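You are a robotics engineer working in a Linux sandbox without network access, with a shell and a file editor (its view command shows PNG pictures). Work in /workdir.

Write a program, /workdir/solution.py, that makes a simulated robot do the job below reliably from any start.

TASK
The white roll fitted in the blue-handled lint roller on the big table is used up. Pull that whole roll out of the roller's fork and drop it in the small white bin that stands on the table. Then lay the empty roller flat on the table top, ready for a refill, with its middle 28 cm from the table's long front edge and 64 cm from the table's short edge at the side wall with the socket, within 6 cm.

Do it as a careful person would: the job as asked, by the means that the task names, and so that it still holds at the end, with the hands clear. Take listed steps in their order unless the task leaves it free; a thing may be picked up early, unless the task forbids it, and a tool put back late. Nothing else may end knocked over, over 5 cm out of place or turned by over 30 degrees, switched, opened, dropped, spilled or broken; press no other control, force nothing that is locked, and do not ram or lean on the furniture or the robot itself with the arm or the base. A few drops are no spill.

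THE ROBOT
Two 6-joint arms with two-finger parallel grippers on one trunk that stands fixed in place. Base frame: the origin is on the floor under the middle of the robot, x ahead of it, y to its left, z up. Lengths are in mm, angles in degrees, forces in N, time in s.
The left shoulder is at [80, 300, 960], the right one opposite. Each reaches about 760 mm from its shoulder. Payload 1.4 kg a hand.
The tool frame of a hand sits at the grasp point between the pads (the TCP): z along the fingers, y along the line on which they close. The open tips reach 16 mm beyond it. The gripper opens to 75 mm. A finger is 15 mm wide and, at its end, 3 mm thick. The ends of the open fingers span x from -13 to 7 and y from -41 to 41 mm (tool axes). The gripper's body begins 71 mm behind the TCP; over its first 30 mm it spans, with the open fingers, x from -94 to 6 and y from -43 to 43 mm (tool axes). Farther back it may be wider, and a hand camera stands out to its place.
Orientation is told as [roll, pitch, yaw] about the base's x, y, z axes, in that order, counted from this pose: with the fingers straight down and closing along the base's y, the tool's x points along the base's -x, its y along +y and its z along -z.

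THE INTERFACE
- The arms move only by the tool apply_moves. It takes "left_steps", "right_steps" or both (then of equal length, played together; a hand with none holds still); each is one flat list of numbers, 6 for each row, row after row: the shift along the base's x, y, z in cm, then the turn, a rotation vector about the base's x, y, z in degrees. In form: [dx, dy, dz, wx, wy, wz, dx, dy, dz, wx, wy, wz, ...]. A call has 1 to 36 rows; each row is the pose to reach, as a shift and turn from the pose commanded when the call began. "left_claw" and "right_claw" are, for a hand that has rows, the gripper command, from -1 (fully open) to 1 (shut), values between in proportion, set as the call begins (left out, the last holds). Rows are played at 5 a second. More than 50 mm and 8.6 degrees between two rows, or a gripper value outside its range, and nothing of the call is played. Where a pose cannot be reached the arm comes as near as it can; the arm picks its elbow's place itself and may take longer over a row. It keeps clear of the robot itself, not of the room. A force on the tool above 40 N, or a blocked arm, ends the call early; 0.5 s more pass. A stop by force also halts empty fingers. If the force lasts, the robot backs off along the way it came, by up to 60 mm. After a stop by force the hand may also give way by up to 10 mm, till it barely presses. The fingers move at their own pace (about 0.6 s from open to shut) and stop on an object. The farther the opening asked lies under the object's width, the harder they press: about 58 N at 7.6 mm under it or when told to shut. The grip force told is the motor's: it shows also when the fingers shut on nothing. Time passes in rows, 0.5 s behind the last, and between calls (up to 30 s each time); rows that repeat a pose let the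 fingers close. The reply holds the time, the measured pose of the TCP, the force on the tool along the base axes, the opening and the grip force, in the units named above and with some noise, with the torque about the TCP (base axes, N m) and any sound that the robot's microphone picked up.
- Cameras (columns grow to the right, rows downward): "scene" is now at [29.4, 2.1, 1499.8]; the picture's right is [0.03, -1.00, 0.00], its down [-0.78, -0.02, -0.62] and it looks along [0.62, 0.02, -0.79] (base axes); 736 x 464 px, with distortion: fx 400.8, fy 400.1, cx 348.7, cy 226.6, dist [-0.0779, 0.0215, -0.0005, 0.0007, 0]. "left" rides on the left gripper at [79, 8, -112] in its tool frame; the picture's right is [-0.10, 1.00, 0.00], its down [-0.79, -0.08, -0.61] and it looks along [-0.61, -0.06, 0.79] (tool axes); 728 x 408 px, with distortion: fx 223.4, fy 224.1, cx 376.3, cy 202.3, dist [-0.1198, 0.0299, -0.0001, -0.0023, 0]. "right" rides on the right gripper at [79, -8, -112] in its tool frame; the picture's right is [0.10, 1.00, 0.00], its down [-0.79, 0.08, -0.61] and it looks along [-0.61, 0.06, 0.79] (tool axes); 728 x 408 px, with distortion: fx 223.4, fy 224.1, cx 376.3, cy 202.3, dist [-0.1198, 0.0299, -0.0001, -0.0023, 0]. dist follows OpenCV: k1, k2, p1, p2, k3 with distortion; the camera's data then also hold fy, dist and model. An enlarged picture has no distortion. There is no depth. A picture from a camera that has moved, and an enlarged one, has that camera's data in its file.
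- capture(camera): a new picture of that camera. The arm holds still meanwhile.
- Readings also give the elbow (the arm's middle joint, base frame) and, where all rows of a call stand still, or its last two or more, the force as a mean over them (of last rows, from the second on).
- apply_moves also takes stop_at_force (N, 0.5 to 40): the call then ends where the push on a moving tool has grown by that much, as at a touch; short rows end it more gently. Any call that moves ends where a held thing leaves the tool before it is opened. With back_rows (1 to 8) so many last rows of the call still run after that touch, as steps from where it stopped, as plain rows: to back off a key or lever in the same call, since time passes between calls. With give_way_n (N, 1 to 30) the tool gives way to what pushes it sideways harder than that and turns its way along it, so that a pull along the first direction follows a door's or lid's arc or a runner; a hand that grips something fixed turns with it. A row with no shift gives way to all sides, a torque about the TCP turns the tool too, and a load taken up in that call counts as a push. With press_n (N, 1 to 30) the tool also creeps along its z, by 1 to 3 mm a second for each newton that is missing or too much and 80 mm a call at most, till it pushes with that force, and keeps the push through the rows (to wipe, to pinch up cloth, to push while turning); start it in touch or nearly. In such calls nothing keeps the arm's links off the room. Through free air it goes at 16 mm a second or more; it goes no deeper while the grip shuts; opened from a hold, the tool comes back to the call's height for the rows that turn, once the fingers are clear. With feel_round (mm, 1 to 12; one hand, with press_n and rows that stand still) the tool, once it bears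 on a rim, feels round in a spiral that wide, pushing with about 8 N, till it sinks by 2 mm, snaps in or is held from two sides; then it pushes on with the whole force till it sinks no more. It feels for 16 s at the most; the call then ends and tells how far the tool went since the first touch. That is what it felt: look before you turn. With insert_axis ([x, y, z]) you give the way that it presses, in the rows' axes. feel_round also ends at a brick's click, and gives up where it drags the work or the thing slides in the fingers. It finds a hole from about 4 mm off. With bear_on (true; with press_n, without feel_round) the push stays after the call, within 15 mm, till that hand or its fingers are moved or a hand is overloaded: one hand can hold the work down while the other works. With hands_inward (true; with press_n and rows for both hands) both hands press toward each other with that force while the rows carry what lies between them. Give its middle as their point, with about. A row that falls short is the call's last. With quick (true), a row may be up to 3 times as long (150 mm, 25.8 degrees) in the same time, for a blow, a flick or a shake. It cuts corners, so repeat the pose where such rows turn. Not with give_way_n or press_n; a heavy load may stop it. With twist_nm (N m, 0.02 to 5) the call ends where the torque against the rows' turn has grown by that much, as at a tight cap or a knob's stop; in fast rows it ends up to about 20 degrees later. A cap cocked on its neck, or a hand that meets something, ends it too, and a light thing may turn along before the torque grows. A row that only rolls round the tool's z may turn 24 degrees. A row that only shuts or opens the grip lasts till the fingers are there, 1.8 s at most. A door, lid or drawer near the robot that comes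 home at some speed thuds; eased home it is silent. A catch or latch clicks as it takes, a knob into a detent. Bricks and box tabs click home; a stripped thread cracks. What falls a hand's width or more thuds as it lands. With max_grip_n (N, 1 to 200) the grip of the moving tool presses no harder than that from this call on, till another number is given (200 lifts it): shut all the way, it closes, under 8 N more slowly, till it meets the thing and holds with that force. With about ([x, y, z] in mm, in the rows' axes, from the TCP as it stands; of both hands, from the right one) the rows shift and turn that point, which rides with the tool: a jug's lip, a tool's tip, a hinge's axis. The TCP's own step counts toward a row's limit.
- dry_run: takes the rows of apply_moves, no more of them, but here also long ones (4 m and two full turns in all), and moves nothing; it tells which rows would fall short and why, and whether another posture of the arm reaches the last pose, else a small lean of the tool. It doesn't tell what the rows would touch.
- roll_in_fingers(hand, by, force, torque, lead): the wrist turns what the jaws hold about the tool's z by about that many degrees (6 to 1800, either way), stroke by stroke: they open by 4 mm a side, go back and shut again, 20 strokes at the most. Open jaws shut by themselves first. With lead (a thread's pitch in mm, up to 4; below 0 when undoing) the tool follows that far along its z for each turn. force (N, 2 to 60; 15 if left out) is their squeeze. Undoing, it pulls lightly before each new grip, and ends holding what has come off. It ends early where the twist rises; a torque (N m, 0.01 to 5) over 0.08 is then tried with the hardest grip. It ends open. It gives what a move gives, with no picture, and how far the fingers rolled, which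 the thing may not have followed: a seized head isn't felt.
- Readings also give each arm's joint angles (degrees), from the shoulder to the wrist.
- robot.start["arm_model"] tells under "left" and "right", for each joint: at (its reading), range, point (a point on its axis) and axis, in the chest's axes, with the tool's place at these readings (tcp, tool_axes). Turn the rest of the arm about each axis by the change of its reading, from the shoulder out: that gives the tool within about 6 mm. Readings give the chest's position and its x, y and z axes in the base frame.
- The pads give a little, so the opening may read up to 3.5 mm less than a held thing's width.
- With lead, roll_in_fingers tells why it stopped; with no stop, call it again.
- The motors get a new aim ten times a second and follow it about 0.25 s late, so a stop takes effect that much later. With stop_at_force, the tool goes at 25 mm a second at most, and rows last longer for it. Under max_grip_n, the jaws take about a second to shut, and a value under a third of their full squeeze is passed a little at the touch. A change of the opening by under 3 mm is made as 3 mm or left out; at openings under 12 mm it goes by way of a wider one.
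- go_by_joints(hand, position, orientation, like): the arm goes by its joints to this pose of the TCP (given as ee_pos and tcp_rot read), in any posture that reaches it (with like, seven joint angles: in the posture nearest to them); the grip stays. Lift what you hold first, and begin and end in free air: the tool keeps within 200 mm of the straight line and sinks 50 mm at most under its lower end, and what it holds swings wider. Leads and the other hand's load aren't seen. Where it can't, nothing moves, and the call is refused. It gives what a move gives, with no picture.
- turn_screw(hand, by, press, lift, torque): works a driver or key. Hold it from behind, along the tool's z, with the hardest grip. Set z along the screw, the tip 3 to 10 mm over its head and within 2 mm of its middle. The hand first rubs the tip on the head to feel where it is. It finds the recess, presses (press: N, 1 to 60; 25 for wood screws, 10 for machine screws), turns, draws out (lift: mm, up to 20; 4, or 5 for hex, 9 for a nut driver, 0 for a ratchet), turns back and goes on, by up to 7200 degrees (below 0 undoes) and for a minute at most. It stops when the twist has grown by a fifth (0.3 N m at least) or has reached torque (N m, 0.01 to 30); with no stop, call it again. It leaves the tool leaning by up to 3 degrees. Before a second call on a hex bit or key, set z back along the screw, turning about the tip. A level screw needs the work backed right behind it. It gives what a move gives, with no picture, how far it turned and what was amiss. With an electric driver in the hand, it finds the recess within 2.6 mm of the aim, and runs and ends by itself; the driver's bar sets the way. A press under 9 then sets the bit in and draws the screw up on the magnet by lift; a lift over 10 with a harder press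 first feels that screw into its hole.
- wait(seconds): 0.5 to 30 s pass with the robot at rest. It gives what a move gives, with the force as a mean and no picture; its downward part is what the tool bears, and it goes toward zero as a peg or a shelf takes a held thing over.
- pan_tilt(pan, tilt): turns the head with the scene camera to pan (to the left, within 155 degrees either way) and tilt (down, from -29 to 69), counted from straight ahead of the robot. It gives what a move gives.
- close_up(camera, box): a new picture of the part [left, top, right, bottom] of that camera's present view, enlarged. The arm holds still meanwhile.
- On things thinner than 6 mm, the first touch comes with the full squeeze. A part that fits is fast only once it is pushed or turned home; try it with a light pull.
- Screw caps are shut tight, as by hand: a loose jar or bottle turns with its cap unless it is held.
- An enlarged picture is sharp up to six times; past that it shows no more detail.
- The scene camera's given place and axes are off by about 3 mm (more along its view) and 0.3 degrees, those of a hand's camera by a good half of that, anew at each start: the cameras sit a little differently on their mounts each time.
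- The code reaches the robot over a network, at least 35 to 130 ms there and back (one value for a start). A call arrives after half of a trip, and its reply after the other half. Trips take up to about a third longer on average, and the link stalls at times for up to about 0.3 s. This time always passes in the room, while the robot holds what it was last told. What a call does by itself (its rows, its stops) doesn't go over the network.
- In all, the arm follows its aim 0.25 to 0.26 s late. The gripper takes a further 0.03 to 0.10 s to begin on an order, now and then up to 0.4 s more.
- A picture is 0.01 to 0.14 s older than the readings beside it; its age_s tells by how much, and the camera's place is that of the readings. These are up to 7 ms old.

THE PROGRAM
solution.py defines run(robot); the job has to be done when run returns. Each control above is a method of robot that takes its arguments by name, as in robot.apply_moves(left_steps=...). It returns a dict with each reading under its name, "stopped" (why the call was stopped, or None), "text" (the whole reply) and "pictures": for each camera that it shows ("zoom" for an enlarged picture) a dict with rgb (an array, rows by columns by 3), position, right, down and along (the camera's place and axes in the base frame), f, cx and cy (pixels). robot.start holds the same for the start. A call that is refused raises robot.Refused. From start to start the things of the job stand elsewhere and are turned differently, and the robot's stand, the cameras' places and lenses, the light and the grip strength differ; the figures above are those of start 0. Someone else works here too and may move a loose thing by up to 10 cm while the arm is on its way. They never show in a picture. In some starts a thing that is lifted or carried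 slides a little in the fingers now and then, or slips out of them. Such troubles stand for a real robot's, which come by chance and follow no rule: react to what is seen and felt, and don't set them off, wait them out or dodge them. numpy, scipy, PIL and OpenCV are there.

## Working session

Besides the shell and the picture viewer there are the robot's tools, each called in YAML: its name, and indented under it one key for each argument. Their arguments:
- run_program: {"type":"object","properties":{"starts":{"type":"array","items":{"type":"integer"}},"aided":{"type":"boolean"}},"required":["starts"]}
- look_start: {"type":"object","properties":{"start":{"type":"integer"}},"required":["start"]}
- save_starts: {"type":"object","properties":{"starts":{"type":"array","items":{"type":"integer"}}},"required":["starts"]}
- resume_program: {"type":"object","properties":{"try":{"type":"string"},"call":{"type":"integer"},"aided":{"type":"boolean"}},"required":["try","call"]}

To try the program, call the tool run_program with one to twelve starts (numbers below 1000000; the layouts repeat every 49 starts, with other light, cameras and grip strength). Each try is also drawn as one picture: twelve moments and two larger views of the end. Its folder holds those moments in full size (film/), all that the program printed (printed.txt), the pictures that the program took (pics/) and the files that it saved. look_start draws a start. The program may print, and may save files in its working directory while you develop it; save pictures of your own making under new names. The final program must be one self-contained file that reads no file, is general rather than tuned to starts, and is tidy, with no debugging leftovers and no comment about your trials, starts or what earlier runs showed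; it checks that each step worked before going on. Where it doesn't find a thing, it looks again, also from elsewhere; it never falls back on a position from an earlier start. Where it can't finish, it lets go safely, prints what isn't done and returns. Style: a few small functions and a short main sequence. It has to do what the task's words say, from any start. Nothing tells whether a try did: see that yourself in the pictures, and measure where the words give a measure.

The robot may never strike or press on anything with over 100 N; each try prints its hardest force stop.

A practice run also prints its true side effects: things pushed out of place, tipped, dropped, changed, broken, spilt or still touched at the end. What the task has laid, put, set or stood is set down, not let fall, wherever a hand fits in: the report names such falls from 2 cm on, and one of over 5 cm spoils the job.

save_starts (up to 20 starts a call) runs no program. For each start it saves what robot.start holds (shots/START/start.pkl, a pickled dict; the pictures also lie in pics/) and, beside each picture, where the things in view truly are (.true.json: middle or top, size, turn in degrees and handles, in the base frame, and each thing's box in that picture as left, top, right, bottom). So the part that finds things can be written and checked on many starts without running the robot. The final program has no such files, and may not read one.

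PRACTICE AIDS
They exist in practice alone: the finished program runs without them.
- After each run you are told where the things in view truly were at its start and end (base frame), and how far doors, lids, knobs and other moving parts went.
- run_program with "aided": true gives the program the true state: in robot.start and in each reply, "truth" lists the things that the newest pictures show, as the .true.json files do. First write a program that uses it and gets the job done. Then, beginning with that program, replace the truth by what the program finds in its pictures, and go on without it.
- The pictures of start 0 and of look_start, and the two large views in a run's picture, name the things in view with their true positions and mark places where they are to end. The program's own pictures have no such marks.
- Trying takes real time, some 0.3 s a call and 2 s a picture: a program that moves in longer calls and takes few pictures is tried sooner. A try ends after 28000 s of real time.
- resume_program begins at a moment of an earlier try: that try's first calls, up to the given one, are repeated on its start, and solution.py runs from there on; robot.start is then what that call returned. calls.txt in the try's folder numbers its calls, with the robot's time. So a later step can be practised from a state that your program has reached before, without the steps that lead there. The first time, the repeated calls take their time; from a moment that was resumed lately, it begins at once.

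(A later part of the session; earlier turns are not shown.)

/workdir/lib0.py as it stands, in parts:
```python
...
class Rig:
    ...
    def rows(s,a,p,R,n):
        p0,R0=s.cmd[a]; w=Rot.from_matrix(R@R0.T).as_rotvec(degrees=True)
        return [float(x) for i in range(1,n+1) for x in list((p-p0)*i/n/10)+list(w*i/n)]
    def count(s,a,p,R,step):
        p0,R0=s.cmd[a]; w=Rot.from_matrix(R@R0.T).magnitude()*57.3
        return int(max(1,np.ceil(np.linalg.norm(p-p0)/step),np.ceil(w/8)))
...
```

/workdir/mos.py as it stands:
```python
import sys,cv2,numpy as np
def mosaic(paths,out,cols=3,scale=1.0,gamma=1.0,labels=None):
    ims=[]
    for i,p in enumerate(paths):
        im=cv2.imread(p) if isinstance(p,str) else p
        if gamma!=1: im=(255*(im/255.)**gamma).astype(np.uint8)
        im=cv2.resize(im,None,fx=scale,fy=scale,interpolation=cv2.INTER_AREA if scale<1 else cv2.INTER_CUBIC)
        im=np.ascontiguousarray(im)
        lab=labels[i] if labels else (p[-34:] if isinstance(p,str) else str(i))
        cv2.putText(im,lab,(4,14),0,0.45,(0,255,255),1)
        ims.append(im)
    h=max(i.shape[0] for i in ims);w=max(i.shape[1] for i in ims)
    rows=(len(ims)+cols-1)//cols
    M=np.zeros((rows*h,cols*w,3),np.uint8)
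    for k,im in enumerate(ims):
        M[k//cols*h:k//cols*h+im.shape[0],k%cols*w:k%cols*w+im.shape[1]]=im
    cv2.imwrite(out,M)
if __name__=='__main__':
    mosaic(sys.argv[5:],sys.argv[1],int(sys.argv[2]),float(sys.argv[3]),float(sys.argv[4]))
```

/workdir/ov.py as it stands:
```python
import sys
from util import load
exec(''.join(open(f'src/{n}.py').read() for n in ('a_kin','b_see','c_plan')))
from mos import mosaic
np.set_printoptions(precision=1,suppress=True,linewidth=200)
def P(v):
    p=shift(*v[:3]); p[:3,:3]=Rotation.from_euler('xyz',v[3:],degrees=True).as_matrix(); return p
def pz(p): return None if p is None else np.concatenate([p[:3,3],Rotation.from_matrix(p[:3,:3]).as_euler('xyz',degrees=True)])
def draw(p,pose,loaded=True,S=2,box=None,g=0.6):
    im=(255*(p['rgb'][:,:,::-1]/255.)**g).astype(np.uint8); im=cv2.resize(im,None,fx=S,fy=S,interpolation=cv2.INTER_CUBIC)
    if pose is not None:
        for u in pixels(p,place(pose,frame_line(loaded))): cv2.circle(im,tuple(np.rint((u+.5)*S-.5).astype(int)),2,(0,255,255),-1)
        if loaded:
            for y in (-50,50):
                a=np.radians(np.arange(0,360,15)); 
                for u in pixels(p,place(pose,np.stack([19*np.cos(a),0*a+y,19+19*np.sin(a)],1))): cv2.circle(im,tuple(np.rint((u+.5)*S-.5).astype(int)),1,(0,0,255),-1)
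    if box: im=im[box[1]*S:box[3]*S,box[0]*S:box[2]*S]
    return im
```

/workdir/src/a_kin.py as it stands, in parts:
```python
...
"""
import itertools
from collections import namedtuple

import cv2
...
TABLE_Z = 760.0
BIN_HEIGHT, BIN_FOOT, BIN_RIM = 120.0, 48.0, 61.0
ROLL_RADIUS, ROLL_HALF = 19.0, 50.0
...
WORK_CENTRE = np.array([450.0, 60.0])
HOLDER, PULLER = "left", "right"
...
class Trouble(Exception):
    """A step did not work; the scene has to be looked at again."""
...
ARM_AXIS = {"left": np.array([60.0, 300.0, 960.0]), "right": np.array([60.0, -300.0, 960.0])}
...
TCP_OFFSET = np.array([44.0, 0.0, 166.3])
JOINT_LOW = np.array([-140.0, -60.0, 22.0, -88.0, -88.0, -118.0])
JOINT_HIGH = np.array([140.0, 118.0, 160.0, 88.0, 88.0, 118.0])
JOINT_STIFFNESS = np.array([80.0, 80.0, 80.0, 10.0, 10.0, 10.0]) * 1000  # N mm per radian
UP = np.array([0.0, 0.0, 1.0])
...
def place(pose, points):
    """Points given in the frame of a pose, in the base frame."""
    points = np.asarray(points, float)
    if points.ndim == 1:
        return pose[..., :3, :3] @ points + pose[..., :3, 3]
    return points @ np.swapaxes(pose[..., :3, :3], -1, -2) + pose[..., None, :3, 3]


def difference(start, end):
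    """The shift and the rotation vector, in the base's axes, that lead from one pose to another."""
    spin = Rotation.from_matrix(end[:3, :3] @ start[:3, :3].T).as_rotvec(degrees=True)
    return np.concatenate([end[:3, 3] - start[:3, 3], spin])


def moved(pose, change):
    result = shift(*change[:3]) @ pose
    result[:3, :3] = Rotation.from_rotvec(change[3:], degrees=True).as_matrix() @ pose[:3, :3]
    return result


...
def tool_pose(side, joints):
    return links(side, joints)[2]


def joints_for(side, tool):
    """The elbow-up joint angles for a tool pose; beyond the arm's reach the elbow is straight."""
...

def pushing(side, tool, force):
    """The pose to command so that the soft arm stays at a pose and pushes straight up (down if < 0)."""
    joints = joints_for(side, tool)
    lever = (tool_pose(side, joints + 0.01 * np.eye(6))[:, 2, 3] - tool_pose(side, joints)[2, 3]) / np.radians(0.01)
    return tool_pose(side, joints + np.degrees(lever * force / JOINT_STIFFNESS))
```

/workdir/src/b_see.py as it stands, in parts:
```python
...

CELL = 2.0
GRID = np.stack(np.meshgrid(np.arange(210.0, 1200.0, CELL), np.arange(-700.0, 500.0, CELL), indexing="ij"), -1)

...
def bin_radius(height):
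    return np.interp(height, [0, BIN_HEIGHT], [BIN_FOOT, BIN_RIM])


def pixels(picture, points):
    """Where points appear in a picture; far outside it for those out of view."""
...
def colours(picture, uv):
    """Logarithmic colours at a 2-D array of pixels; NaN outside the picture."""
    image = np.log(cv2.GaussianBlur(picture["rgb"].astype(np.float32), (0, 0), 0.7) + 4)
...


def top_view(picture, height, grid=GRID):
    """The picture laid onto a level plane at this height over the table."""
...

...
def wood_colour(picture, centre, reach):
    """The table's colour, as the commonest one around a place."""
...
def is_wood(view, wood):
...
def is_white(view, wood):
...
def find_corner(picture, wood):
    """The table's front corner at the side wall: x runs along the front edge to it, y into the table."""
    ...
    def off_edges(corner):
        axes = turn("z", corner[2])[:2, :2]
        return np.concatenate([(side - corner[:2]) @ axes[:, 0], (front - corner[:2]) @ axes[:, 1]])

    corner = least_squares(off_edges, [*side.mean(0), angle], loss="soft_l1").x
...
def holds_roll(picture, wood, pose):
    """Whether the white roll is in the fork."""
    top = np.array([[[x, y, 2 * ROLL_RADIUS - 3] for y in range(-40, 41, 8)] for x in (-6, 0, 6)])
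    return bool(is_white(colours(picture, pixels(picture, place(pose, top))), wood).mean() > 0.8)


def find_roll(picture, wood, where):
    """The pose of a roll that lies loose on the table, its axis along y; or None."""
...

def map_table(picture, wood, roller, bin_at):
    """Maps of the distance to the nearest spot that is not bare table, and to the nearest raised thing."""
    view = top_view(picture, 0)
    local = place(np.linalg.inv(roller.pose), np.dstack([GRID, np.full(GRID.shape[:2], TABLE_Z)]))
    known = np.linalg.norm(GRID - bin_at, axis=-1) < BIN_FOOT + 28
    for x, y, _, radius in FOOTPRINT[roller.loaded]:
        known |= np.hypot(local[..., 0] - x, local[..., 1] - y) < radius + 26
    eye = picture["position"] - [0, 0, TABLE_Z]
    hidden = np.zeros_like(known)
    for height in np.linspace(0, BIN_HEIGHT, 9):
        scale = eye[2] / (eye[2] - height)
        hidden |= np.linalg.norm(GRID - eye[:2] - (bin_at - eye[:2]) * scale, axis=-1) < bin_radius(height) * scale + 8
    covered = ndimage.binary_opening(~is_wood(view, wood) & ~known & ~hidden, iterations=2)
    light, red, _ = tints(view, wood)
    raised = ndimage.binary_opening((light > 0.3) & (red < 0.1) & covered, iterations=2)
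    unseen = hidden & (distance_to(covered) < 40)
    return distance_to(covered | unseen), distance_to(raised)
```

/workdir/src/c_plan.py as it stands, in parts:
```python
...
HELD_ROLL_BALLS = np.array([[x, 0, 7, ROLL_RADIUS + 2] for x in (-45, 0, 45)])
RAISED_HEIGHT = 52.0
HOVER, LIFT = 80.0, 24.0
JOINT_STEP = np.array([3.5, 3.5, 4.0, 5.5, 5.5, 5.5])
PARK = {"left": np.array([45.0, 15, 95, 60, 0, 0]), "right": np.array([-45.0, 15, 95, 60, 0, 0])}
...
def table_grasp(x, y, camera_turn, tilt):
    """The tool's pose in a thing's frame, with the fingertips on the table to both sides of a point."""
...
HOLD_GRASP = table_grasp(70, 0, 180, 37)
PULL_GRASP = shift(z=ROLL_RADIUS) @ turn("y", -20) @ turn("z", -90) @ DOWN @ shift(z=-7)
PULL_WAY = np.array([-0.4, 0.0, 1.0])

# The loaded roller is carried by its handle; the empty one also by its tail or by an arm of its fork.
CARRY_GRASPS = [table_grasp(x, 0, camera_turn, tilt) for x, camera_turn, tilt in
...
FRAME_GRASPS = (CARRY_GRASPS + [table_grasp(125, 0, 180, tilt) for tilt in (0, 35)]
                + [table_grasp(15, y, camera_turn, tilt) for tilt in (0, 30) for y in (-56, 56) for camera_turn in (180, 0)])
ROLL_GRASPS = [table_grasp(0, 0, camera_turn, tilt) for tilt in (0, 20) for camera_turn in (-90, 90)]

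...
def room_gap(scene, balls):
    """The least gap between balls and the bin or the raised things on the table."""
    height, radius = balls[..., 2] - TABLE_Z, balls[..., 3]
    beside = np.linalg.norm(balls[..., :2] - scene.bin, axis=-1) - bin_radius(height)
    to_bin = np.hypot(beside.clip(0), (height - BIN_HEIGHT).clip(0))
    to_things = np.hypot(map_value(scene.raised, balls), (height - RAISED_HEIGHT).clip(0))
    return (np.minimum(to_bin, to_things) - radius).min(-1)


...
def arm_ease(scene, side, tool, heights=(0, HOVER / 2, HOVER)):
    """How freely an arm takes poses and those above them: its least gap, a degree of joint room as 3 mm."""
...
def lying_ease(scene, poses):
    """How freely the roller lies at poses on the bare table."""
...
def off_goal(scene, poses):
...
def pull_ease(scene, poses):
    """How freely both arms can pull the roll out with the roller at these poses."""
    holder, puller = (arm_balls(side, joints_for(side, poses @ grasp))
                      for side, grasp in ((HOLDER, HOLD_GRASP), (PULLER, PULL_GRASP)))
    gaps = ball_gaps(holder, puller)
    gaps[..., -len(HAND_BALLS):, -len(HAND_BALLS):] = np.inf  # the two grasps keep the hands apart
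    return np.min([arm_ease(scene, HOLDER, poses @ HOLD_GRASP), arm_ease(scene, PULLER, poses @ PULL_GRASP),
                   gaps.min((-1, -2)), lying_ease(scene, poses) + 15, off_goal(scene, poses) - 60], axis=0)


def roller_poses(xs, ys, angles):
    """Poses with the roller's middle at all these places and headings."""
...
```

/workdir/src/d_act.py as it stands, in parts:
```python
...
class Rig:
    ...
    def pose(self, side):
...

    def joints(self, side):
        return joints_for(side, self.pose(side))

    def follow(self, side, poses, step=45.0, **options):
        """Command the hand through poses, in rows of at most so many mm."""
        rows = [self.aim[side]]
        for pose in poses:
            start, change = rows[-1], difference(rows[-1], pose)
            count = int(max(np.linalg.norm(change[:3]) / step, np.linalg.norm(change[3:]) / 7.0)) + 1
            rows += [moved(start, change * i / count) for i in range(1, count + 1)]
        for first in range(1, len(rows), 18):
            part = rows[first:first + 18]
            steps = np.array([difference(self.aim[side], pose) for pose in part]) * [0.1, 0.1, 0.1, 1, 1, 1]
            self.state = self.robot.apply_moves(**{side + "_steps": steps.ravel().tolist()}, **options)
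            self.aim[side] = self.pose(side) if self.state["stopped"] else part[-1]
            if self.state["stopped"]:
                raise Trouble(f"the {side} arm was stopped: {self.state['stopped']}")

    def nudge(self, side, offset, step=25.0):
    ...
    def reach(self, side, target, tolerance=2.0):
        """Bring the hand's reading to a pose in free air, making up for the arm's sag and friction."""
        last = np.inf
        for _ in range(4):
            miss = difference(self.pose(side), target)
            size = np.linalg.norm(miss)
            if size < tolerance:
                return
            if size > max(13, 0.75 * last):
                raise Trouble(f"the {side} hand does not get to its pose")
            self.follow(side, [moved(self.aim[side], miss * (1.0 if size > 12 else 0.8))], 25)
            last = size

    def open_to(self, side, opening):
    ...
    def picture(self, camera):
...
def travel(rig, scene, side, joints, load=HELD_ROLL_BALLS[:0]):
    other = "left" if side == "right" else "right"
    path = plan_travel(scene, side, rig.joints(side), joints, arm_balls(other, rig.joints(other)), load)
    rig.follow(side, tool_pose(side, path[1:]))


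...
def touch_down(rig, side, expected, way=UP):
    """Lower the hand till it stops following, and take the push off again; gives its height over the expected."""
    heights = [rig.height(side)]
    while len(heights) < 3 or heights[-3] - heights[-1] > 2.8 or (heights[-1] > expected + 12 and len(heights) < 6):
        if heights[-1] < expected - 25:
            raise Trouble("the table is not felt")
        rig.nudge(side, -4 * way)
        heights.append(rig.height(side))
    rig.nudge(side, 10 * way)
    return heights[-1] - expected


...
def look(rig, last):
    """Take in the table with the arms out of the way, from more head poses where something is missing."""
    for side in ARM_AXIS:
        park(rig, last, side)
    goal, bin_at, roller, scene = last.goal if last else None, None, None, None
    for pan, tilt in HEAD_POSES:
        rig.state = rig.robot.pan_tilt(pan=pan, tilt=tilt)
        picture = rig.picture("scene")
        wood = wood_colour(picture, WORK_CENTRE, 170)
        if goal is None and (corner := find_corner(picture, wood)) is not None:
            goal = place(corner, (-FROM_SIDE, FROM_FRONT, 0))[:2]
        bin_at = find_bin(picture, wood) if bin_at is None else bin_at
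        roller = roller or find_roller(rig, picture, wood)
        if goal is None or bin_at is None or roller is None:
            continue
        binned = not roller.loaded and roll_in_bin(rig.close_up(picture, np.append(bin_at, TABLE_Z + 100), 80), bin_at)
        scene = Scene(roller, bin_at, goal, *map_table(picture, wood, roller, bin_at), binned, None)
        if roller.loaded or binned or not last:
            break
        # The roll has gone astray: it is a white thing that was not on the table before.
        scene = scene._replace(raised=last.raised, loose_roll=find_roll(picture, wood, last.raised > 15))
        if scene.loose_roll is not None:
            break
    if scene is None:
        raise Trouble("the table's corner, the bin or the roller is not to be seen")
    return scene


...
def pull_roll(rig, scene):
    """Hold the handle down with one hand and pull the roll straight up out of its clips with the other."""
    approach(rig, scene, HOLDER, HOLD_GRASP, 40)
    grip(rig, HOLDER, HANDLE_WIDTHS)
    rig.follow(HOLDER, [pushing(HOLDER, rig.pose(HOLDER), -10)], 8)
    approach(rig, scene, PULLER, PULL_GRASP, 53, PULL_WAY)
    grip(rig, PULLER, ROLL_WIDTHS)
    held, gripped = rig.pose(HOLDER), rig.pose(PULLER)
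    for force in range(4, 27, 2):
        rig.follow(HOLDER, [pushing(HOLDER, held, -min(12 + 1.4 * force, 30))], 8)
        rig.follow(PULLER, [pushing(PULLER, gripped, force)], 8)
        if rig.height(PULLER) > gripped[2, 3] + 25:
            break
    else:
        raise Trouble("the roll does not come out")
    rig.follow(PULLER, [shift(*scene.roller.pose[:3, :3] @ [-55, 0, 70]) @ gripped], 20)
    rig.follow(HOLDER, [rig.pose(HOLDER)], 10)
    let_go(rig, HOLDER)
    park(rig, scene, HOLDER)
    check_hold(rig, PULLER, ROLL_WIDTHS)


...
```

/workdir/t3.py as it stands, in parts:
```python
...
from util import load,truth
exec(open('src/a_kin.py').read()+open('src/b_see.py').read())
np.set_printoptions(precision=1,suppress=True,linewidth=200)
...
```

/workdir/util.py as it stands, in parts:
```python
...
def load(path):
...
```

```bash
cd /workdir && ls runs/018_start37/pics runs/018_start29/pics | tr '\n' ' '; cat > t14.py <<'EOF'
exec(open('ov.py').read())
import glob
sc=sorted(glob.glob('runs/018_start29/pics/*scene.png'))
for f in sc[:4]:
    p=load(f); w=wood_colour(p,WORK_CENTRE,170); print(f,pz(find_corner(p,w)))
mosaic([sc[1],sc[2],sorted(glob.glob('runs/018_start37/pics/*scene.png'))[-4],sorted(glob.glob('runs/018_start4/pics/*scene.png'))[3]],'v/a.png',2,1,0.8)
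EOF
python3 t14.py
```

```text
runs/018_start29/pics: 000_left.json 000_left.png 000_right.json 000_right.png 000_scene.json 000_scene.png 005_scene.json 005_scene.png 006_zoom.json 006_zoom.png 008_scene.json 008_scene.png 012_left.json 012_left.png 015_left.json 015_left.png 026_scene.json 026_scene.png 045_scene.json 045_scene.png 046_zoom.json 046_zoom.png 053_left.json 053_left.png 055_left.json 055_left.png 071_right.json 071_right.png 076_right.json 076_right.png 145_scene.json 145_scene.png 146_zoom.json 146_zoom.png 147_zoom.json 147_zoom.png 153_left.json 153_left.png 157_scene.json 157_scene.png 158_zoom.json 158_zoom.png 159_zoom.json 159_zoom.png 164_left.json 164_left.png 168_scene.json 168_scene.png 169_zoom.json 169_zoom.png 170_zoom.json 170_zoom.png 174_left.json 174_left.png 179_scene.json 179_scene.png 180_zoom.json 180_zoom.png 181_zoom.json 181_zoom.png 185_left.json 185_left.png 190_scene.json 190_scene.png 191_zoom.json 191_zoom.png 192_zoom.json 192_zoom.png 198_left.json 198_left.png 202_scene.json 202_scene.png 203_zoom.json 203_zoom.png 204_zoom.json 204_zoom.png 210_left.json 210_left.png 214_scene.json 214_scene.png 215_zoom.json 215_zoom.png 216_zoom.json 216_zoom.png 221_left.json 221_left.png 226_scene.json 226_scene.png 227_zoom.json 227_zoom.png 228_zoom.json 228_zoom.png 233_left.json 233_left.png 238_scene.json 238_scene.png 239_zoom.json 239_zoom.png 240_zoom.json 240_zoom.png 245_left.json 245_left.png 250_scene.json 250_scene.png 251_zoom.json 251_zoom.png 252_zoom.json 252_zoom.png 257_left.json 257_left.png 262_scene.json 262_scene.png 263_zoom.json 263_zoom.png 264_zoom.json 264_zoom.png  runs/018_start37/pics: 000_left.json 000_left.png 000_right.json 000_right.png 000_scene.json 000_scene.png 005_scene.json 005_scene.png 006_zoom.json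 006_zoom.png 011_left.json 011_left.png 016_left.json 016_left.png 025_scene.json 025_scene.png 026_zoom.json 026_zoom.png 031_left.json 031_left.png 034_left.json 034_left.png 045_scene.json 045_scene.png 067_scene.json 067_scene.png 068_zoom.json 068_zoom.png 075_left.json 075_left.png 080_left.json 080_left.png 096_right.json 096_right.png 102_right.json 102_right.png 144_scene.json 144_scene.png 145_zoom.json 145_zoom.png 146_zoom.json 146_zoom.png 151_right.json 151_right.png 154_right.json 154_right.png 163_scene.json 163_scene.png 179_scene.json 179_scene.png 180_zoom.json 180_zoom.png 181_zoom.json 181_zoom.png 185_left.json 185_left.png 190_left.json 190_left.png 206_scene.json 206_scene.png 221_scene.json 221_scene.png 222_zoom.json 222_zoom.png 223_zoom.json 223_zoom.png runs/018_start29/pics/000_scene.png [ 772.1 -541.3  760.     0.     0.   -44.7]
runs/018_start29/pics/005_scene.png None
runs/018_start29/pics/008_scene.png [ 773.6 -542.6  760.     0.     0.   -44.7]
runs/018_start29/pics/026_scene.png [ 773.7 -542.5  760.     0.     0.   -44.7]
```

View /workdir/v/a.png

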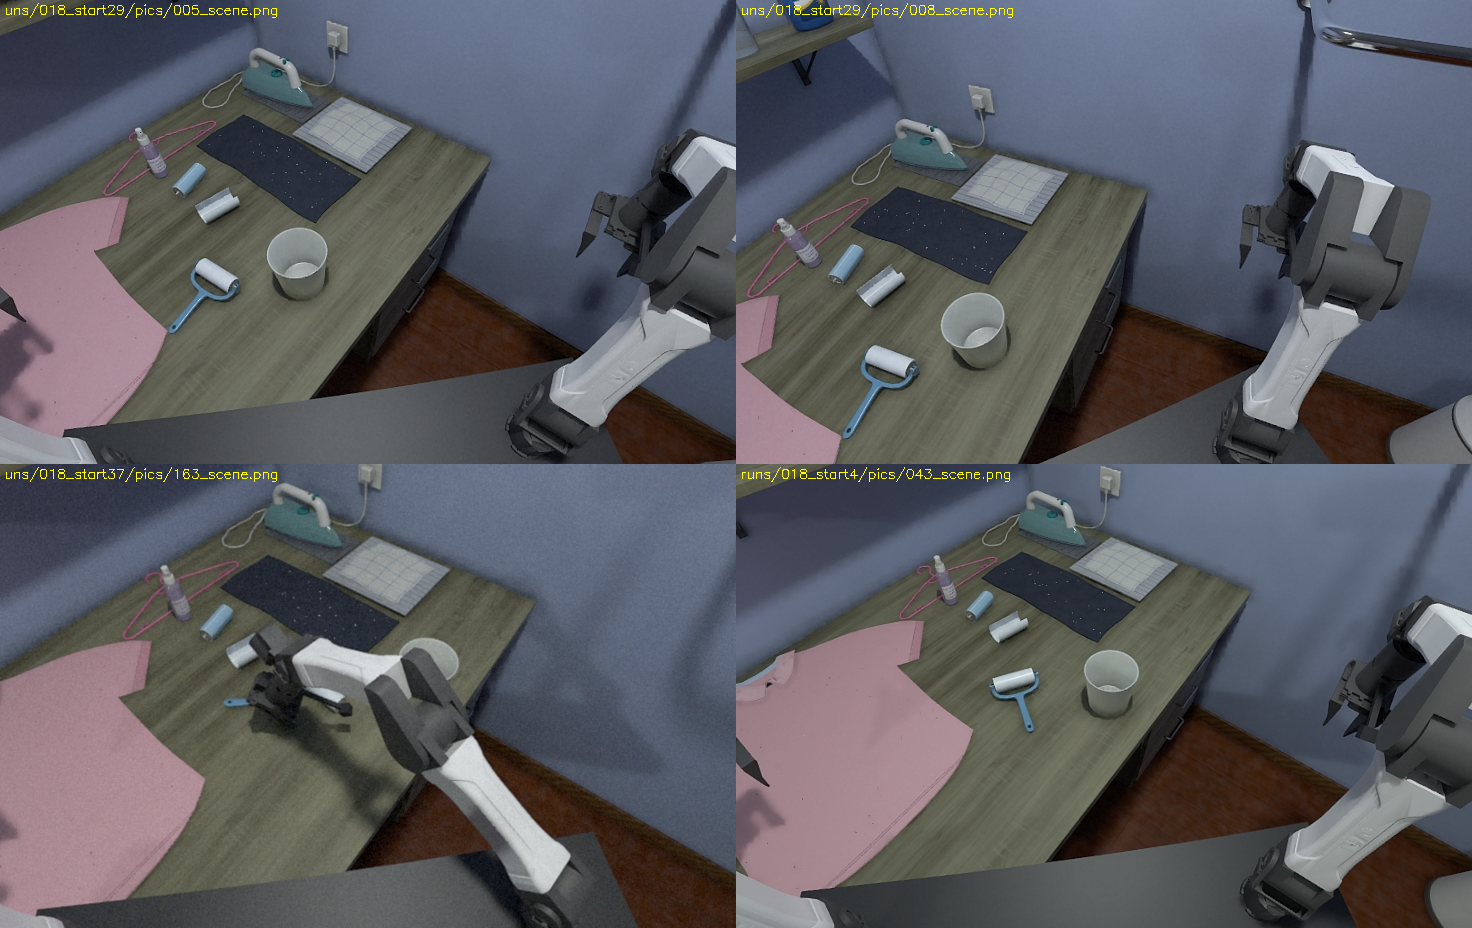

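```bash
cd /workdir && python3 - <<'EOF'
def sub(path,a,b,n=1):
    s=open(path).read(); assert s.count(a)>=1,(path,a); 
    if n==1: assert s.count(a)==1,(path,a,s.count(a))
    open(path,'w').write(s.replace(a,b))
C='src/c_plan.py'; B='src/b_see.py'; A='src/a_kin.py'; D='src/d_act.py'
s=open(A).read(); s=s[:s.index('def pushing(')]+'''def pushing(side, tool, force):
    """The pose to command so that the soft arm stays at a pose and exerts a force there."""
    joints = joints_for(side, tool)
    nearby = tool_pose(side, joints[..., None, :] + 0.01 * np.eye(6))[..., :3, 3]
    levers = (nearby - tool_pose(side, joints)[..., None, :3, 3]) / np.radians(0.01)
    return tool_pose(side, joints + np.degrees(levers @ force / JOINT_STIFFNESS))
'''
s=s.replace('import itertools\n','import itertools\nimport re\n').replace('[-140.0, -60.0, 22.0','[-140.0, -30.0, 22.0')
open(A,'w').write(s)
# seeing
sub(B,'''    top = np.array([[[x, y, 2 * ROLL_RADIUS - 3] for y in range(-40, 41, 8)] for x in (-6, 0, 6)])
    return bool(is_white(colours(picture, pixels(picture, place(pose, top))), wood).mean() > 0.8)''','''    core = np.array([[[x, y, ROLL_RADIUS + 8] for y in range(-40, 41, 8)] for x in (-4, 0, 4)])
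    return bool(is_white(colours(picture, pixels(picture, place(pose, core))), wood).mean() > 0.55)''')
sub(B,'''        return np.concatenate([(side - corner[:2]) @ axes[:, 0], (front - corner[:2]) @ axes[:, 1]])
''','''        return np.concatenate([(side - corner[:2]) @ axes[:, 0] + EDGE_BLUR, (front - corner[:2]) @ axes[:, 1] - EDGE_BLUR])
''')
sub(B,'CELL = 2.0\n','CELL, EDGE_BLUR = 2.0, 3.5\n')
sub(B,'''    eye = picture["position"] - [0, 0, TABLE_Z]
    hidden = np.zeros_like(known)
    for height in np.linspace(0, BIN_HEIGHT, 9):
        scale = eye[2] / (eye[2] - height)
        hidden |= np.linalg.norm(GRID - eye[:2] - (bin_at - eye[:2]) * scale, axis=-1) < bin_radius(height) * scale + 8
''','''    hidden = behind_bin(picture, bin_at)
''')
sub(B,'''def map_table(picture''','''def behind_bin(picture, bin_at):
    """The part of the table that the bin hides."""
    eye = picture["position"] - [0, 0, TABLE_Z]
    hidden = np.zeros(GRID.shape[:2], bool)
    for height in np.linspace(0, BIN_HEIGHT, 9):
        scale = eye[2] / (eye[2] - height)
        hidden |= np.linalg.norm(GRID - eye[:2] - (bin_at - eye[:2]) * scale, axis=-1) < bin_radius(height) * scale + 8
    return hidden


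def map_table(picture''')
# planning
sub(C,'RAISED_HEIGHT = 52.0\n','RAISED_HEIGHT = 52.0\nPLATE_FRONT, PLATE_Z, PLATE_HALF = 175.0, 835.0, 40.0  # the plate on which the arms stand\n')
sub(C,'''    """The least gap between balls and the bin or the raised things on the table."""''','''    """The least gap between balls and the bin, the raised things on the table or the robot's plate."""''')
sub(C,'''    return (np.minimum(to_bin, to_things) - radius).min(-1)''','''    to_plate = np.hypot((balls[..., 0] - PLATE_FRONT).clip(0), (np.abs(balls[..., 2] - PLATE_Z) - PLATE_HALF).clip(0))
    return (np.min([to_bin, to_things, to_plate], axis=0) - radius).min(-1)''')
sub(C,'''    return np.min([arm_ease(scene, HOLDER, poses @ HOLD_GRASP), arm_ease(scene, PULLER, poses @ PULL_GRASP),
                   gaps.min((-1, -2)), lying_ease(scene, poses) + 15, off_goal(scene, poses) - 60], axis=0)''','''    pressing = pushing(HOLDER, poses @ HOLD_GRASP, -MOST_PRESS * UP)
    return np.min([arm_ease(scene, HOLDER, poses @ HOLD_GRASP), arm_ease(scene, HOLDER, pressing, [0]) + 20,
                   arm_ease(scene, PULLER, poses @ PULL_GRASP), gaps.min((-1, -2)),
                   lying_ease(scene, poses) + 15, off_goal(scene, poses) - 60], axis=0)''')
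sub(C,'PULL_WAY = np.array([-0.4, 0.0, 1.0])\n','PULL_WAY = np.array([-0.4, 0.0, 1.0])\nMOST_PULL, MOST_PRESS = 24, 28\n')
sub(C,'''[table_grasp(15, y, camera_turn, tilt) for tilt in (0, 30) for y in (-56, 56) for camera_turn in (180, 0)])''','''[table_grasp(14, 56 * arm, camera_turn - 7 * arm, 0) for arm in (-1, 1) for camera_turn in (180, 0)])''')
sub(C,'for tilt in (0, 20) for camera_turn in (-90, 90)]','for tilt in (0, 15, 30) for camera_turn in (-90, 90)]')
# acting
sub(D,'''            self.aim[side] = self.pose(side) if self.state["stopped"] else part[-1]
            if self.state["stopped"]:
                raise Trouble(f"the {side} arm was stopped: {self.state['stopped']}")
''','''            self.aim[side] = part[-1]
            if self.state["stopped"]:
                self.aim = {arm: self.pose(arm) for arm in ARM_AXIS}
                raise Trouble(self.state["stopped"])
            if short := re.search(r"row (\\d+):[^)]*short by ([\\d.]+) mm", self.state["text"]):
                row = first + int(short[1]) - 1
                back = difference(rows[row], rows[row - 1])
                self.aim[side] = moved(rows[row], back * min(float(short[2]) / (np.linalg.norm(back[:3]) + 0.1), 1))
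                raise Trouble(f"a pose is out of the {side} arm's reach")
''')
sub(D,'''        last = np.inf
        for _ in range(4):
            miss = difference(self.pose(side), target)
            size = np.linalg.norm(miss)
            if size < tolerance:
                return
            if size > max(13, 0.75 * last):
                raise Trouble(f"the {side} hand does not get to its pose")
            self.follow(side, [moved(self.aim[side], miss * (1.0 if size > 12 else 0.8))], 25)
            last = size
''','''        for _ in range(4):
            miss = difference(self.pose(side), target)
            if np.linalg.norm(miss) < tolerance:
                return
            self.follow(side, [moved(self.aim[side], miss * (1.0 if np.linalg.norm(miss) > 12 else 0.8))], 25)
            if self.lag(side) > 30:
                raise Trouble(f"something holds the {side} hand back")
''')
sub(D,'''    def joints(self, side):''','''    def lag(self, side):
        return np.linalg.norm(difference(self.pose(side), self.aim[side]))

    def joints(self, side):''')
sub(D,'''    other = "left" if side == "right" else "right"
''','''    """Move an arm through free air, where it has to be near its aim."""
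    if rig.lag(side) > 25:
        rig.aim[side] = rig.pose(side)
    other = "left" if side == "right" else "right"
''')
sub(D,'''    while len(heights) < 3 or heights[-3] - heights[-1] > 2.8 or (heights[-1] > expected + 12 and len(heights) < 6):
''','''
    def stalled(steps):
        return len(heights) > steps and heights[-1 - steps] - heights[-1] < 1.4 * steps

    while not (stalled(2) and rig.state[side + "_contact_force"][2] > 4.5 or stalled(5)):
''')
sub(D,'find_roll(picture, wood, last.raised > 15))','find_roll(picture, wood, (last.raised > 15) & ~behind_bin(picture, bin_at)))')
sub(D,'''    """Hold the handle down with one hand and pull the roll straight up out of its clips with the other."""''','''    """Hold the handle down with one hand and pull the roll up out of its clips with the other."""''')
sub(D,'pushing(HOLDER, rig.pose(HOLDER), -10)','pushing(HOLDER, rig.pose(HOLDER), -10 * UP)')
sub(D,'''    for force in range(4, 27, 2):
        rig.follow(HOLDER, [pushing(HOLDER, held, -min(12 + 1.4 * force, 30))], 8)
        rig.follow(PULLER, [pushing(PULLER, gripped, force)], 8)
        if rig.height(PULLER) > gripped[2, 3] + 25:
            break
''','''    for force in range(4, MOST_PULL + 1, 2):
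        rig.follow(HOLDER, [pushing(HOLDER, held, -min(10 + 1.2 * force, MOST_PRESS) * UP)], 8)
        try:
            rig.follow(PULLER, [pushing(PULLER, gripped, force * rig.way_out[PULLER])], 8)
        except Trouble:  # the jerk with which the clips let go can stop the move
            if not rig.heard("pop"):
                raise
        if rig.heard("pop") or rig.height(PULLER) > gripped[2, 3] + 25:
            break
''')
sub(D,'''    def lag(self, side):''','''    def heard(self, sound):
        return bool(re.search("heard:.*" + sound, self.state["text"]))

    def lag(self, side):''')
EOF
python3 t4.py | cut -c1-220; cat > t15.py <<'EOF'
from t4 import *
for x,y,h in ((310,75,70),(490,150,70),(340,130,110),(330,30,140),(420,60,100)):
    R=roller_poses([x],[y],[h])[0]; G=R@PULL_GRASP
    for a in (0,.25,.4,.55):
        A=pushing('right',G,13*(R[:3,:3]@[-a,0,1])); d=difference(G,A)
        print((x,y,h),a,'tcp',R[:3,:3].T@d[:3],'body',R[:3,:3].T@(place(A,[-44,0,-90])-place(G,[-44,0,-90])),'rot',R[:3,:3].T@d[3:])
EOF
python3 t15.py
```

```text
 0 pe -165 l g3 to [445. 165.]   70 ease st 62 way 63 end 63 lie 141 pe 42 | l g0 to [523. 100.]   60 ease st 91 way 65 end 32 lie 98 off 0 | drop 75 31 22 0.3 0.6
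 1 pe  -54 l g0 to [355. 195.]  100 ease st 81 way 79 end 97 lie 59 pe 50 | l g0 to [523. 100.]   60 ease st 97 way 35 end 32 lie 69 off 0 | drop 75 16 22 0.2 0.4
 2 pe   15 l g0 to [475. 120.]   70 ease st 53 way 84 end 68 lie 117 pe 41 | l g1 to [559.  64.]  100 ease st 64 way 73 end 53 lie 73 off 0 | drop 75 22 22 0.3 0.6
 3 pe  -61 l g2 to [355. 165.]   70 ease st 73 way 69 end 92 lie 78 pe 43 | l g0 to [488.  64.]   70 ease st 109 way 68 end 35 lie 76 off 0 | drop 75 32 22 0.3 0.7
 4 pe  -57 l g1 to [445.  75.]  100 ease st 113 way 90 end 154 lie 70 pe 41 | l g6 to [649. -34.]  140 ease st 147 way 57 end 21 lie 100 off 18 | drop 75 26 22 0.2 0.4
 5 pe  -22 l g0 to [355. 105.]   70 ease st 44 way 44 end 106 lie 45 pe 43 | l g1 to [559.  -7.]  120 ease st 104 way 31 end 36 lie 31 off 0 | drop 75 39 22 0.3 0.7
 6 pe  -95 l g3 to [445. 150.]   70 ease st 158 way 57 end 57 lie 51 pe 52 | r g4 to [594.  28.]   40 ease st 112 way 51 end 52 lie 51 off 0 | drop 75 35 22 0.3 0.7
 7 pe   69  | l g1 to [559.  -8.]  120 ease st 147 way 69 end 36 lie 95 off 0 | drop 75 27 22 0.0 0.5
 8 pe  -11 l g0 to [355. 105.]   70 ease st 55 way 55 end 106 lie 45 pe 43 | l g1 to [559.  -7.]  120 ease st 104 way 65 end 36 lie 95 off 0 | drop 75 50 22 0.3 0.7
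 9 pe  -25 l g0 to [385. 120.]  110 ease st 76 way 106 end 92 lie 103 pe 41 | l g0 to [523. 100.]   60 ease st 92 way 65 end 32 lie 100 off 0 | drop 75 19 22 0.3 0.5
10 pe  -48 l g0 to [355.  45.]  110 ease st 68 way 10 end 81 lie 80 pe 51 | l g0 to [488.  64.]   70 ease st 81 way 68 end 35 lie 108 off 0 | drop 75 19 22 0.8 0.7
11 pe  -30 l g0 to [355. 150.]  110 ease st 94 way 109 end 106 lie 93 pe 53 | l g1 to [559.  64.]  110 ease st 78 way 82 end 83 lie 94 off 0 | drop 75 44 22 0.3 0.5
12 pe -129 l g2 to [370.  90.]   70 ease st 38 way 60 end 60 lie 102 pe 57 | l g1 to [523.  28.]   80 ease st 107 way 69 end 31 lie 115 off 0 | drop 75 28 22 0.3 0.7
13 pe   39  | l g1 to [559.  -8.]  120 ease st 109 way 64 end 36 lie 69 off 0 | drop 75 16 22 0.0 0.8
14 pe   -6 l g0 to [325. 165.]  100 ease st 73 way 72 end 103 lie 52 pe 53 | l g0 to [488.  64.]   70 ease st 103 way 42 end 35 lie 66 off 0 | drop 75 15 22 0.3 0.5
15 pe  -94 l g3 to [460. 150.]   70 ease st 153 way 60 end 60 lie 59 pe 50 | l g1 to [559.  -7.]  120 ease st 64 way 64 end 36 lie 95 off 0 | drop 75 26 22 0.3 0.6
16 pe  -63 l g0 to [340. 165.]  110 ease st 72 way 61 end 112 lie 41 pe 40 | l g1 to [523.  28.]  110 ease st 64 way 53 end 84 lie 53 off 0 | drop 75 20 22 0.3 0.5
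17 pe -118 l g2 to [370. 150.]   70 ease st 70 way 57 end 87 lie 51 pe 57 | l g1 to [594. 100.]  120 ease st 76 way 76 end 54 lie 81 off 0 | drop 75 52 22 0.3 0.7
18 pe -102 l g2 to [355. 165.]   70 ease st 97 way 48 end 92 lie 28 pe 43 | l g1 to [523.  28.]   80 ease st 70 way 48 end 31 lie 80 off 0 | drop 75 20 22 0.3 0.7
19 pe  -95 l g3 to [475. 165.]   70 ease st 118 way 69 end 69 lie 110 pe 42 | l g1 to [559.  64.]  100 ease st 56 way 56 end 53 lie 83 off 0 | drop 75 28 22 0.3 0.6
20 pe   -9 l g0 to [400. 135.]   70 ease st 35 way 38 end 60 lie 79 pe 41 | l g10 to [507.  44.]   10 ease st 77 way 21 end 21 lie 21 off 23 | drop 75 44 22 0.3 0.2
21 pe  -28 l g0 to [325. 135.]  100 ease st 42 way 51 end 79 lie 63 pe 40 | l g7 to [507.  60.] -130 ease st 24 way 8 end 26 lie 8 off 36 | drop 75 45 22 0.3 0.1
22 pe  -86 l g3 to [490. 150.]   70 ease st 97 way 66 end 56 lie 121 pe 41 | l g1 to [559.  64.]  100 ease st 52 way 53 end 53 lie 53 off 0 | drop 75 18 22 0.2 0.6
23 pe  -40 l g2 to [370. 105.]   70 ease st 73 way 67 end 67 lie 68 pe 49 | l g6 to [594.  29.]  120 ease st 59 way 33 end 91 lie 37 off 0 | drop 75 24 22 0.3 0.8
24 pe   72  | r g4 to [594.  28.]   50 ease st 80 way 66 end 36 lie 95 off 0 | drop 75 25 22 0.0 0.5
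25 pe  -49 l g0 to [385.  15.]  120 ease st 46 way 57 end 55 lie 38 pe 46 | l g1 to [559.  64.]  120 ease st 120 way 58 end 103 lie 95 off 0 | drop 75 32 22 0.2 0.7
26 pe  -60 l g0 to [400.  90.]  110 ease st 36 way 69 end 79 lie 93 pe 42 | l g1 to [559.  64.]  110 ease st 127 way 107 end 83 lie 94 off 0 | drop 75 31 22 0.3 0.5
27 pe  -92 r g0 to [370.  30.]  120 ease st 73 way 51 end 51 lie 89 pe 41 | l g1 to [523.  28.]  120 ease st 105 way 105 end 124 lie 95 off 0 | drop 75 17 22 0.2 0.7
28 pe  -60 l g0 to [475. 165.]   70 ease st 49 way 49 end 79 lie 110 pe 42 | l g1 to [559.  64.]  100 ease st 56 way 56 end 53 lie 98 off 0 | drop 75 19 22 0.2 0.6
29 pe  -26 l g0 to [295. 240.]  100 ease st 86 way 26 end 72 lie 61 pe 26 | l g6 to [539. 100.]  120 ease st 45 way 18 end 20 lie 22 off 16 | drop 75 30 22 0.3 0.3
30 pe  -65 r g0 to [430.   0.]  110 ease st 66 way 43 end 43 lie 101 pe 43 | l g1 to [559.  -8.]  120 ease st 173 way 69 end 36 lie 95 off 0 | drop 75 47 22 0.2 0.6
31 pe  -25 l g0 to [445. 165.]   80 ease st 81 way 48 end 88 lie 28 pe 43 | l g6 to [559.  -8.]  170 ease st 56 way 31 end 34 lie 31 off 0 | drop 75 32 22 0.3 0.4
32 pe -170 l g2 to [385. 165.]   70 ease st 52 way 68 end 96 lie 48 pe 50 | l g1 to [523.  28.]   80 ease st 66 way 66 end 31 lie 81 off 0 | drop 75 25 22 0.3 0.6
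33 pe  -75 l g0 to [325. 180.]  100 ease st 43 way 43 end 88 lie 31 pe 46 | l g7 to [491.  45.] -150 ease st 37 way 15 end 15 lie 15 off 36 | drop 75 32 22 0.2 0.1
34 pe -149 l g2 to [355. 165.]   70 ease st 64 way 48 end 92 lie 28 pe 43 | l g1 to [523.  28.]   80 ease st 70 way 48 end 31 lie 80 off 0 | drop 75 27 22 0.3 0.6
35 pe -160 l g3 to [415. 210.]   80 ease st 80 way 44 end 44 lie 27 pe 42 | l g1 to [559.  64.]  130 ease st 73 way 33 end 48 lie 33 off 0 | drop 75 24 22 0.3 0.6
36 pe   69  | l g1 to [559.  -8.]  120 ease st 147 way 69 end 36 lie 95 off 0 | drop 75 42 22 0.0 0.5
37 pe -152 l g4 to [490. 150.]   70 ease st 70 way 36 end 46 lie 79 pe 41 | l g1 to [559.  -8.]  120 ease st 52 way 61 end 36 lie 94 off 0 | drop 75 25 22 0.2 0.6
38 pe  -56 l g1 to [385. 120.]  110 ease st 45 way 77 end 107 lie 93 pe 41 | r g4 to [594.  28.]   50 ease st 119 way 66 end 36 lie 95 off 0 | drop 75 40 22 0.3 0.5
39 pe  -21 l g0 to [355. 120.]   70 ease st 44 way 44 end 109 lie 68 pe 43 | l g1 to [559.  64.]  100 ease st 96 way 83 end 53 lie 98 off 0 | drop 75 38 22 0.3 0.8
40 pe  -32 r g0 to [400. -30.]  120 ease st 70 way 77 end 77 lie 67 pe 42 | l g1 to [559.  -8.]  120 ease st 135 way 69 end 36 lie 95 off 0 | drop 75 46 22 0.3 0.7
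41 pe -184 l g2 to [355. 180.]   70 ease st 57 way 59 end 100 lie 68 pe 43 | l g7 to [488.  64.] -140 ease st 40 way 34 end 35 lie 40 off 0 | drop 75 23 22 0.3 0.5
42 pe  -25 l g0 to [385. 240.]   80 ease st 44 way 32 end 110 lie 34 pe 40 | l g10 to [488.  64.]  -40 ease st 85 way 31 end 47 lie 31 off 0 | drop 75 16 22 0.2 0.4
43 pe  -25 l g0 to [355. 150.]  110 ease st 44 way 60 end 81 lie 42 pe 47 | l g7 to [519.  16.] -130 ease st 37 way 1 end 20 lie 1 off 47 | drop 75 40 22 0.3 0.1
44 pe   35  | l g1 to [594. 100.]  120 ease st 51 way 35 end 54 lie 41 off 0 | drop 75 35 22 0.0 0.7
45 pe  -65 l g0 to [355. 135.]  110 ease st 62 way 62 end 104 lie 56 pe 52 | l g1 to [523.  28.]  110 ease st 81 way 76 end 120 lie 94 off 0 | drop 75 29 22 0.3 0.5
46 pe -185 l g2 to [370. 120.]   70 ease st 58 way 49 end 73 lie 29 pe 44 | l g6 to [559.  -7.]  160 ease st 50 way 31 end 37 lie 35 off 0 | drop 75 26 22 0.3 0.5
47 pe  -32 l g0 to [340. 165.]  110 ease st 95 way 101 end 86 lie 100 pe 40 | l g1 to [523. 100.]  110 ease st 64 way 33 end 64 lie 33 off 0 | drop 75 20 22 0.2 0.4
48 pe  -25 l g0 to [475. 135.]   80 ease st 60 way 54 end 67 lie 71 pe 41 | l g1 to [559.  -8.]  120 ease st 89 way 69 end 36 lie 77 off 0 | drop 75 32 22 0.3 0.5
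(310, 75, 70) 0 tcp [39. -5. 41.] body [25. -6. 35.] rot [  0. -10.   1.]
(310, 75, 70) 0.25 tcp [19. -0. 28.] body [12. -2. 24.] rot [ 1. -6.  1.]
(310, 75, 70) 0.4 tcp [ 7.  3. 21.] body [ 3. -0. 18.] rot [ 2. -3.  1.]
(310, 75, 70) 0.55 tcp [-6.  6. 15.] body [-5.  2. 13.] rot [3. 0. 1.]
(490, 150, 70) 0 tcp [36. -8. 72.] body [21. -6. 65.] rot [ -2. -12.   1.]
(490, 150, 70) 0.25 tcp [19. -8. 59.] body [ 9. -7. 55.] rot [-1. -7.  0.]
(490, 150, 70) 0.4 tcp [ 8. -7. 52.] body [ 1. -7. 49.] rot [-0. -5.  0.]
(490, 150, 70) 0.55 tcp [-3. -7. 45.] body [-6. -7. 43.] rot [ 1. -2. -0.]
(340, 130, 110) 0 tcp [ 19. -12.  49.] body [10. -7. 47.] rot [-3. -7. -0.]
(340, 130, 110) 0.25 tcp [  3. -11.  43.] body [-3. -8. 42.] rot [-2. -4. -1.]
(340, 130, 110) 0.4 tcp [ -7. -11.  39.] body [-10.  -8.  40.] rot [-2. -2. -1.]
(340, 130, 110) 0.55 tcp [-17. -10.  36.] body [-17.  -7.  37.] rot [-1.  0. -2.]
(330, 30, 140) 0 tcp [10. -2. 41.] body [ 4.  0. 40.] rot [-1. -3. -1.]
(330, 30, 140) 0.25 tcp [-8. -4. 38.] body [-8. -0. 40.] rot [-2.  0. -1.]
(330, 30, 140) 0.4 tcp [-18.  -5.  37.] body [-16.  -0.  40.] rot [-2.  2. -1.]
(330, 30, 140) 0.55 tcp [-29.  -6.  36.] body [-23.  -1.  40.] rot [-3.  4. -1.]
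(420, 60, 100) 0 tcp [ 19. -11.  48.] body [ 9. -7. 46.] rot [-3. -6. -0.]
(420, 60, 100) 0.25 tcp [  2. -11.  42.] body [-3. -7. 42.] rot [-2. -3. -1.]
(420, 60, 100) 0.4 tcp [ -7. -11.  39.] body [-11.  -7.  40.] rot [-2. -2. -1.]
(420, 60, 100) 0.55 tcp [-17. -10.  36.] body [-18.  -7.  37.] rot [-2.  0. -2.]
```

```bash
cd /workdir && python3 - <<'EOF'
def sub(path,a,b,n=1):
    s=open(path).read(); assert s.count(a)==1,(path,a,s.count(a))
    open(path,'w').write(s.replace(a,b))
C='src/c_plan.py'; D='src/d_act.py'
sub(C,'''[table_grasp(14, 56 * arm, camera_turn - 7 * arm, 0) for arm in (-1, 1) for camera_turn in (180, 0)])''','''[table_grasp(x, 56 * arm, camera_turn - 8 * arm, tilt) for x, camera_turn, tilt in
                   ((14, 180, 0), (14, 0, 0), (11, 180, 30), (17, 0, 30)) for arm in (-1, 1)])''')
sub(C,'PULL_WAY = np.array([-0.4, 0.0, 1.0])','PULL_WAY = np.array([-0.5, 0.0, 1.0])')
EOF
python3 t4.py 4 20 21 29 33 43 | cut -c1-220; sed -n '/^def pull_roll/,/^def fetch_roll/p' src/d_act.py; cat > t16.py <<'EOF'
exec(open('ov.py').read())
import glob
f='runs/018_start29/pics/005_scene.png'
picture=load(f); wood=wood_colour(picture,WORK_CENTRE,170)
view = top_view(picture, 0)
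labels, _ = ndimage.label(ndimage.binary_opening(is_wood(view, wood), iterations=2))
areas = np.bincount(labels.ravel())
top = (areas[labels] * CELL**2 > 4000) & (labels > 0)
a=np.nan_to_num(np.exp(view)).clip(0,255).astype(np.uint8)[:,:,::-1]
b=a.copy(); b[top]=(0,200,0)
mosaic([a[::-1,::-1].copy(),b[::-1,::-1].copy()],'v/a.png',2,1,0.8)
EOF
python3 t16.py
```

```text
 4 pe  -57 l g1 to [445.  75.]  100 ease st 113 way 90 end 154 lie 70 pe 41 | r g14 to [665. -42.]   40 ease st 83 way 48 end 46 lie 76 off 0 | drop 75 26 22 0.2 0.5
20 pe   -9 l g0 to [400. 135.]   70 ease st 35 way 38 end 60 lie 79 pe 41 | l g10 to [507.  44.]   10 ease st 80 way 20 end 20 lie 21 off 23 | drop 75 44 22 0.2 0.1
21 pe  -28 l g0 to [325. 135.]  100 ease st 42 way 51 end 79 lie 63 pe 40 | l g7 to [507.  60.] -130 ease st 23 way 8 end 24 lie 8 off 36 | drop 75 45 22 0.2 0.1
29 pe  -26 l g0 to [295. 240.]  100 ease st 86 way 26 end 72 lie 61 pe 26 | l g11 to [523. 100.]  150 ease st 68 way 31 end 50 lie 38 off 0 | drop 75 30 22 0.2 0.3
33 pe  -75 l g0 to [325. 180.]  100 ease st 43 way 43 end 88 lie 31 pe 46 | l g11 to [531.  45.]  180 ease st 88 way 16 end 35 lie 21 off 18 | drop 75 32 22 0.2 0.1
43 pe  -25 l g0 to [355. 150.]  110 ease st 44 way 60 end 81 lie 42 pe 47 | l g11 to [551.  25.] -170 ease st 90 way 10 end 28 lie 10 off 33 | drop 75 40 22 0.2 0.1
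def pull_roll(rig, scene):
    """Hold the handle down with one hand and pull the roll up out of its clips with the other."""
    approach(rig, scene, HOLDER, HOLD_GRASP, 40)
    grip(rig, HOLDER, HANDLE_WIDTHS)
    rig.follow(HOLDER, [pushing(HOLDER, rig.pose(HOLDER), -10 * UP)], 8)
    approach(rig, scene, PULLER, PULL_GRASP, 53, PULL_WAY)
    grip(rig, PULLER, ROLL_WIDTHS)
    held, gripped = rig.pose(HOLDER), rig.pose(PULLER)
    for force in range(4, MOST_PULL + 1, 2):
        rig.follow(HOLDER, [pushing(HOLDER, held, -min(10 + 1.2 * force, MOST_PRESS) * UP)], 8)
        try:
            rig.follow(PULLER, [pushing(PULLER, gripped, force * rig.way_out[PULLER])], 8)
        except Trouble:  # the jerk with which the clips let go can stop the move
            if not rig.heard("pop"):
                raise
        if rig.heard("pop") or rig.height(PULLER) > gripped[2, 3] + 25:
            break
    else:
        raise Trouble("the roll does not come out")
    rig.follow(PULLER, [shift(*scene.roller.pose[:3, :3] @ [-55, 0, 70]) @ gripped], 20)
    rig.follow(HOLDER, [rig.pose(HOLDER)], 10)
    let_go(rig, HOLDER)
    park(rig, scene, HOLDER)
    check_hold(rig, PULLER, ROLL_WIDTHS)


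def fetch_roll(rig, scene, side, grasp):
```

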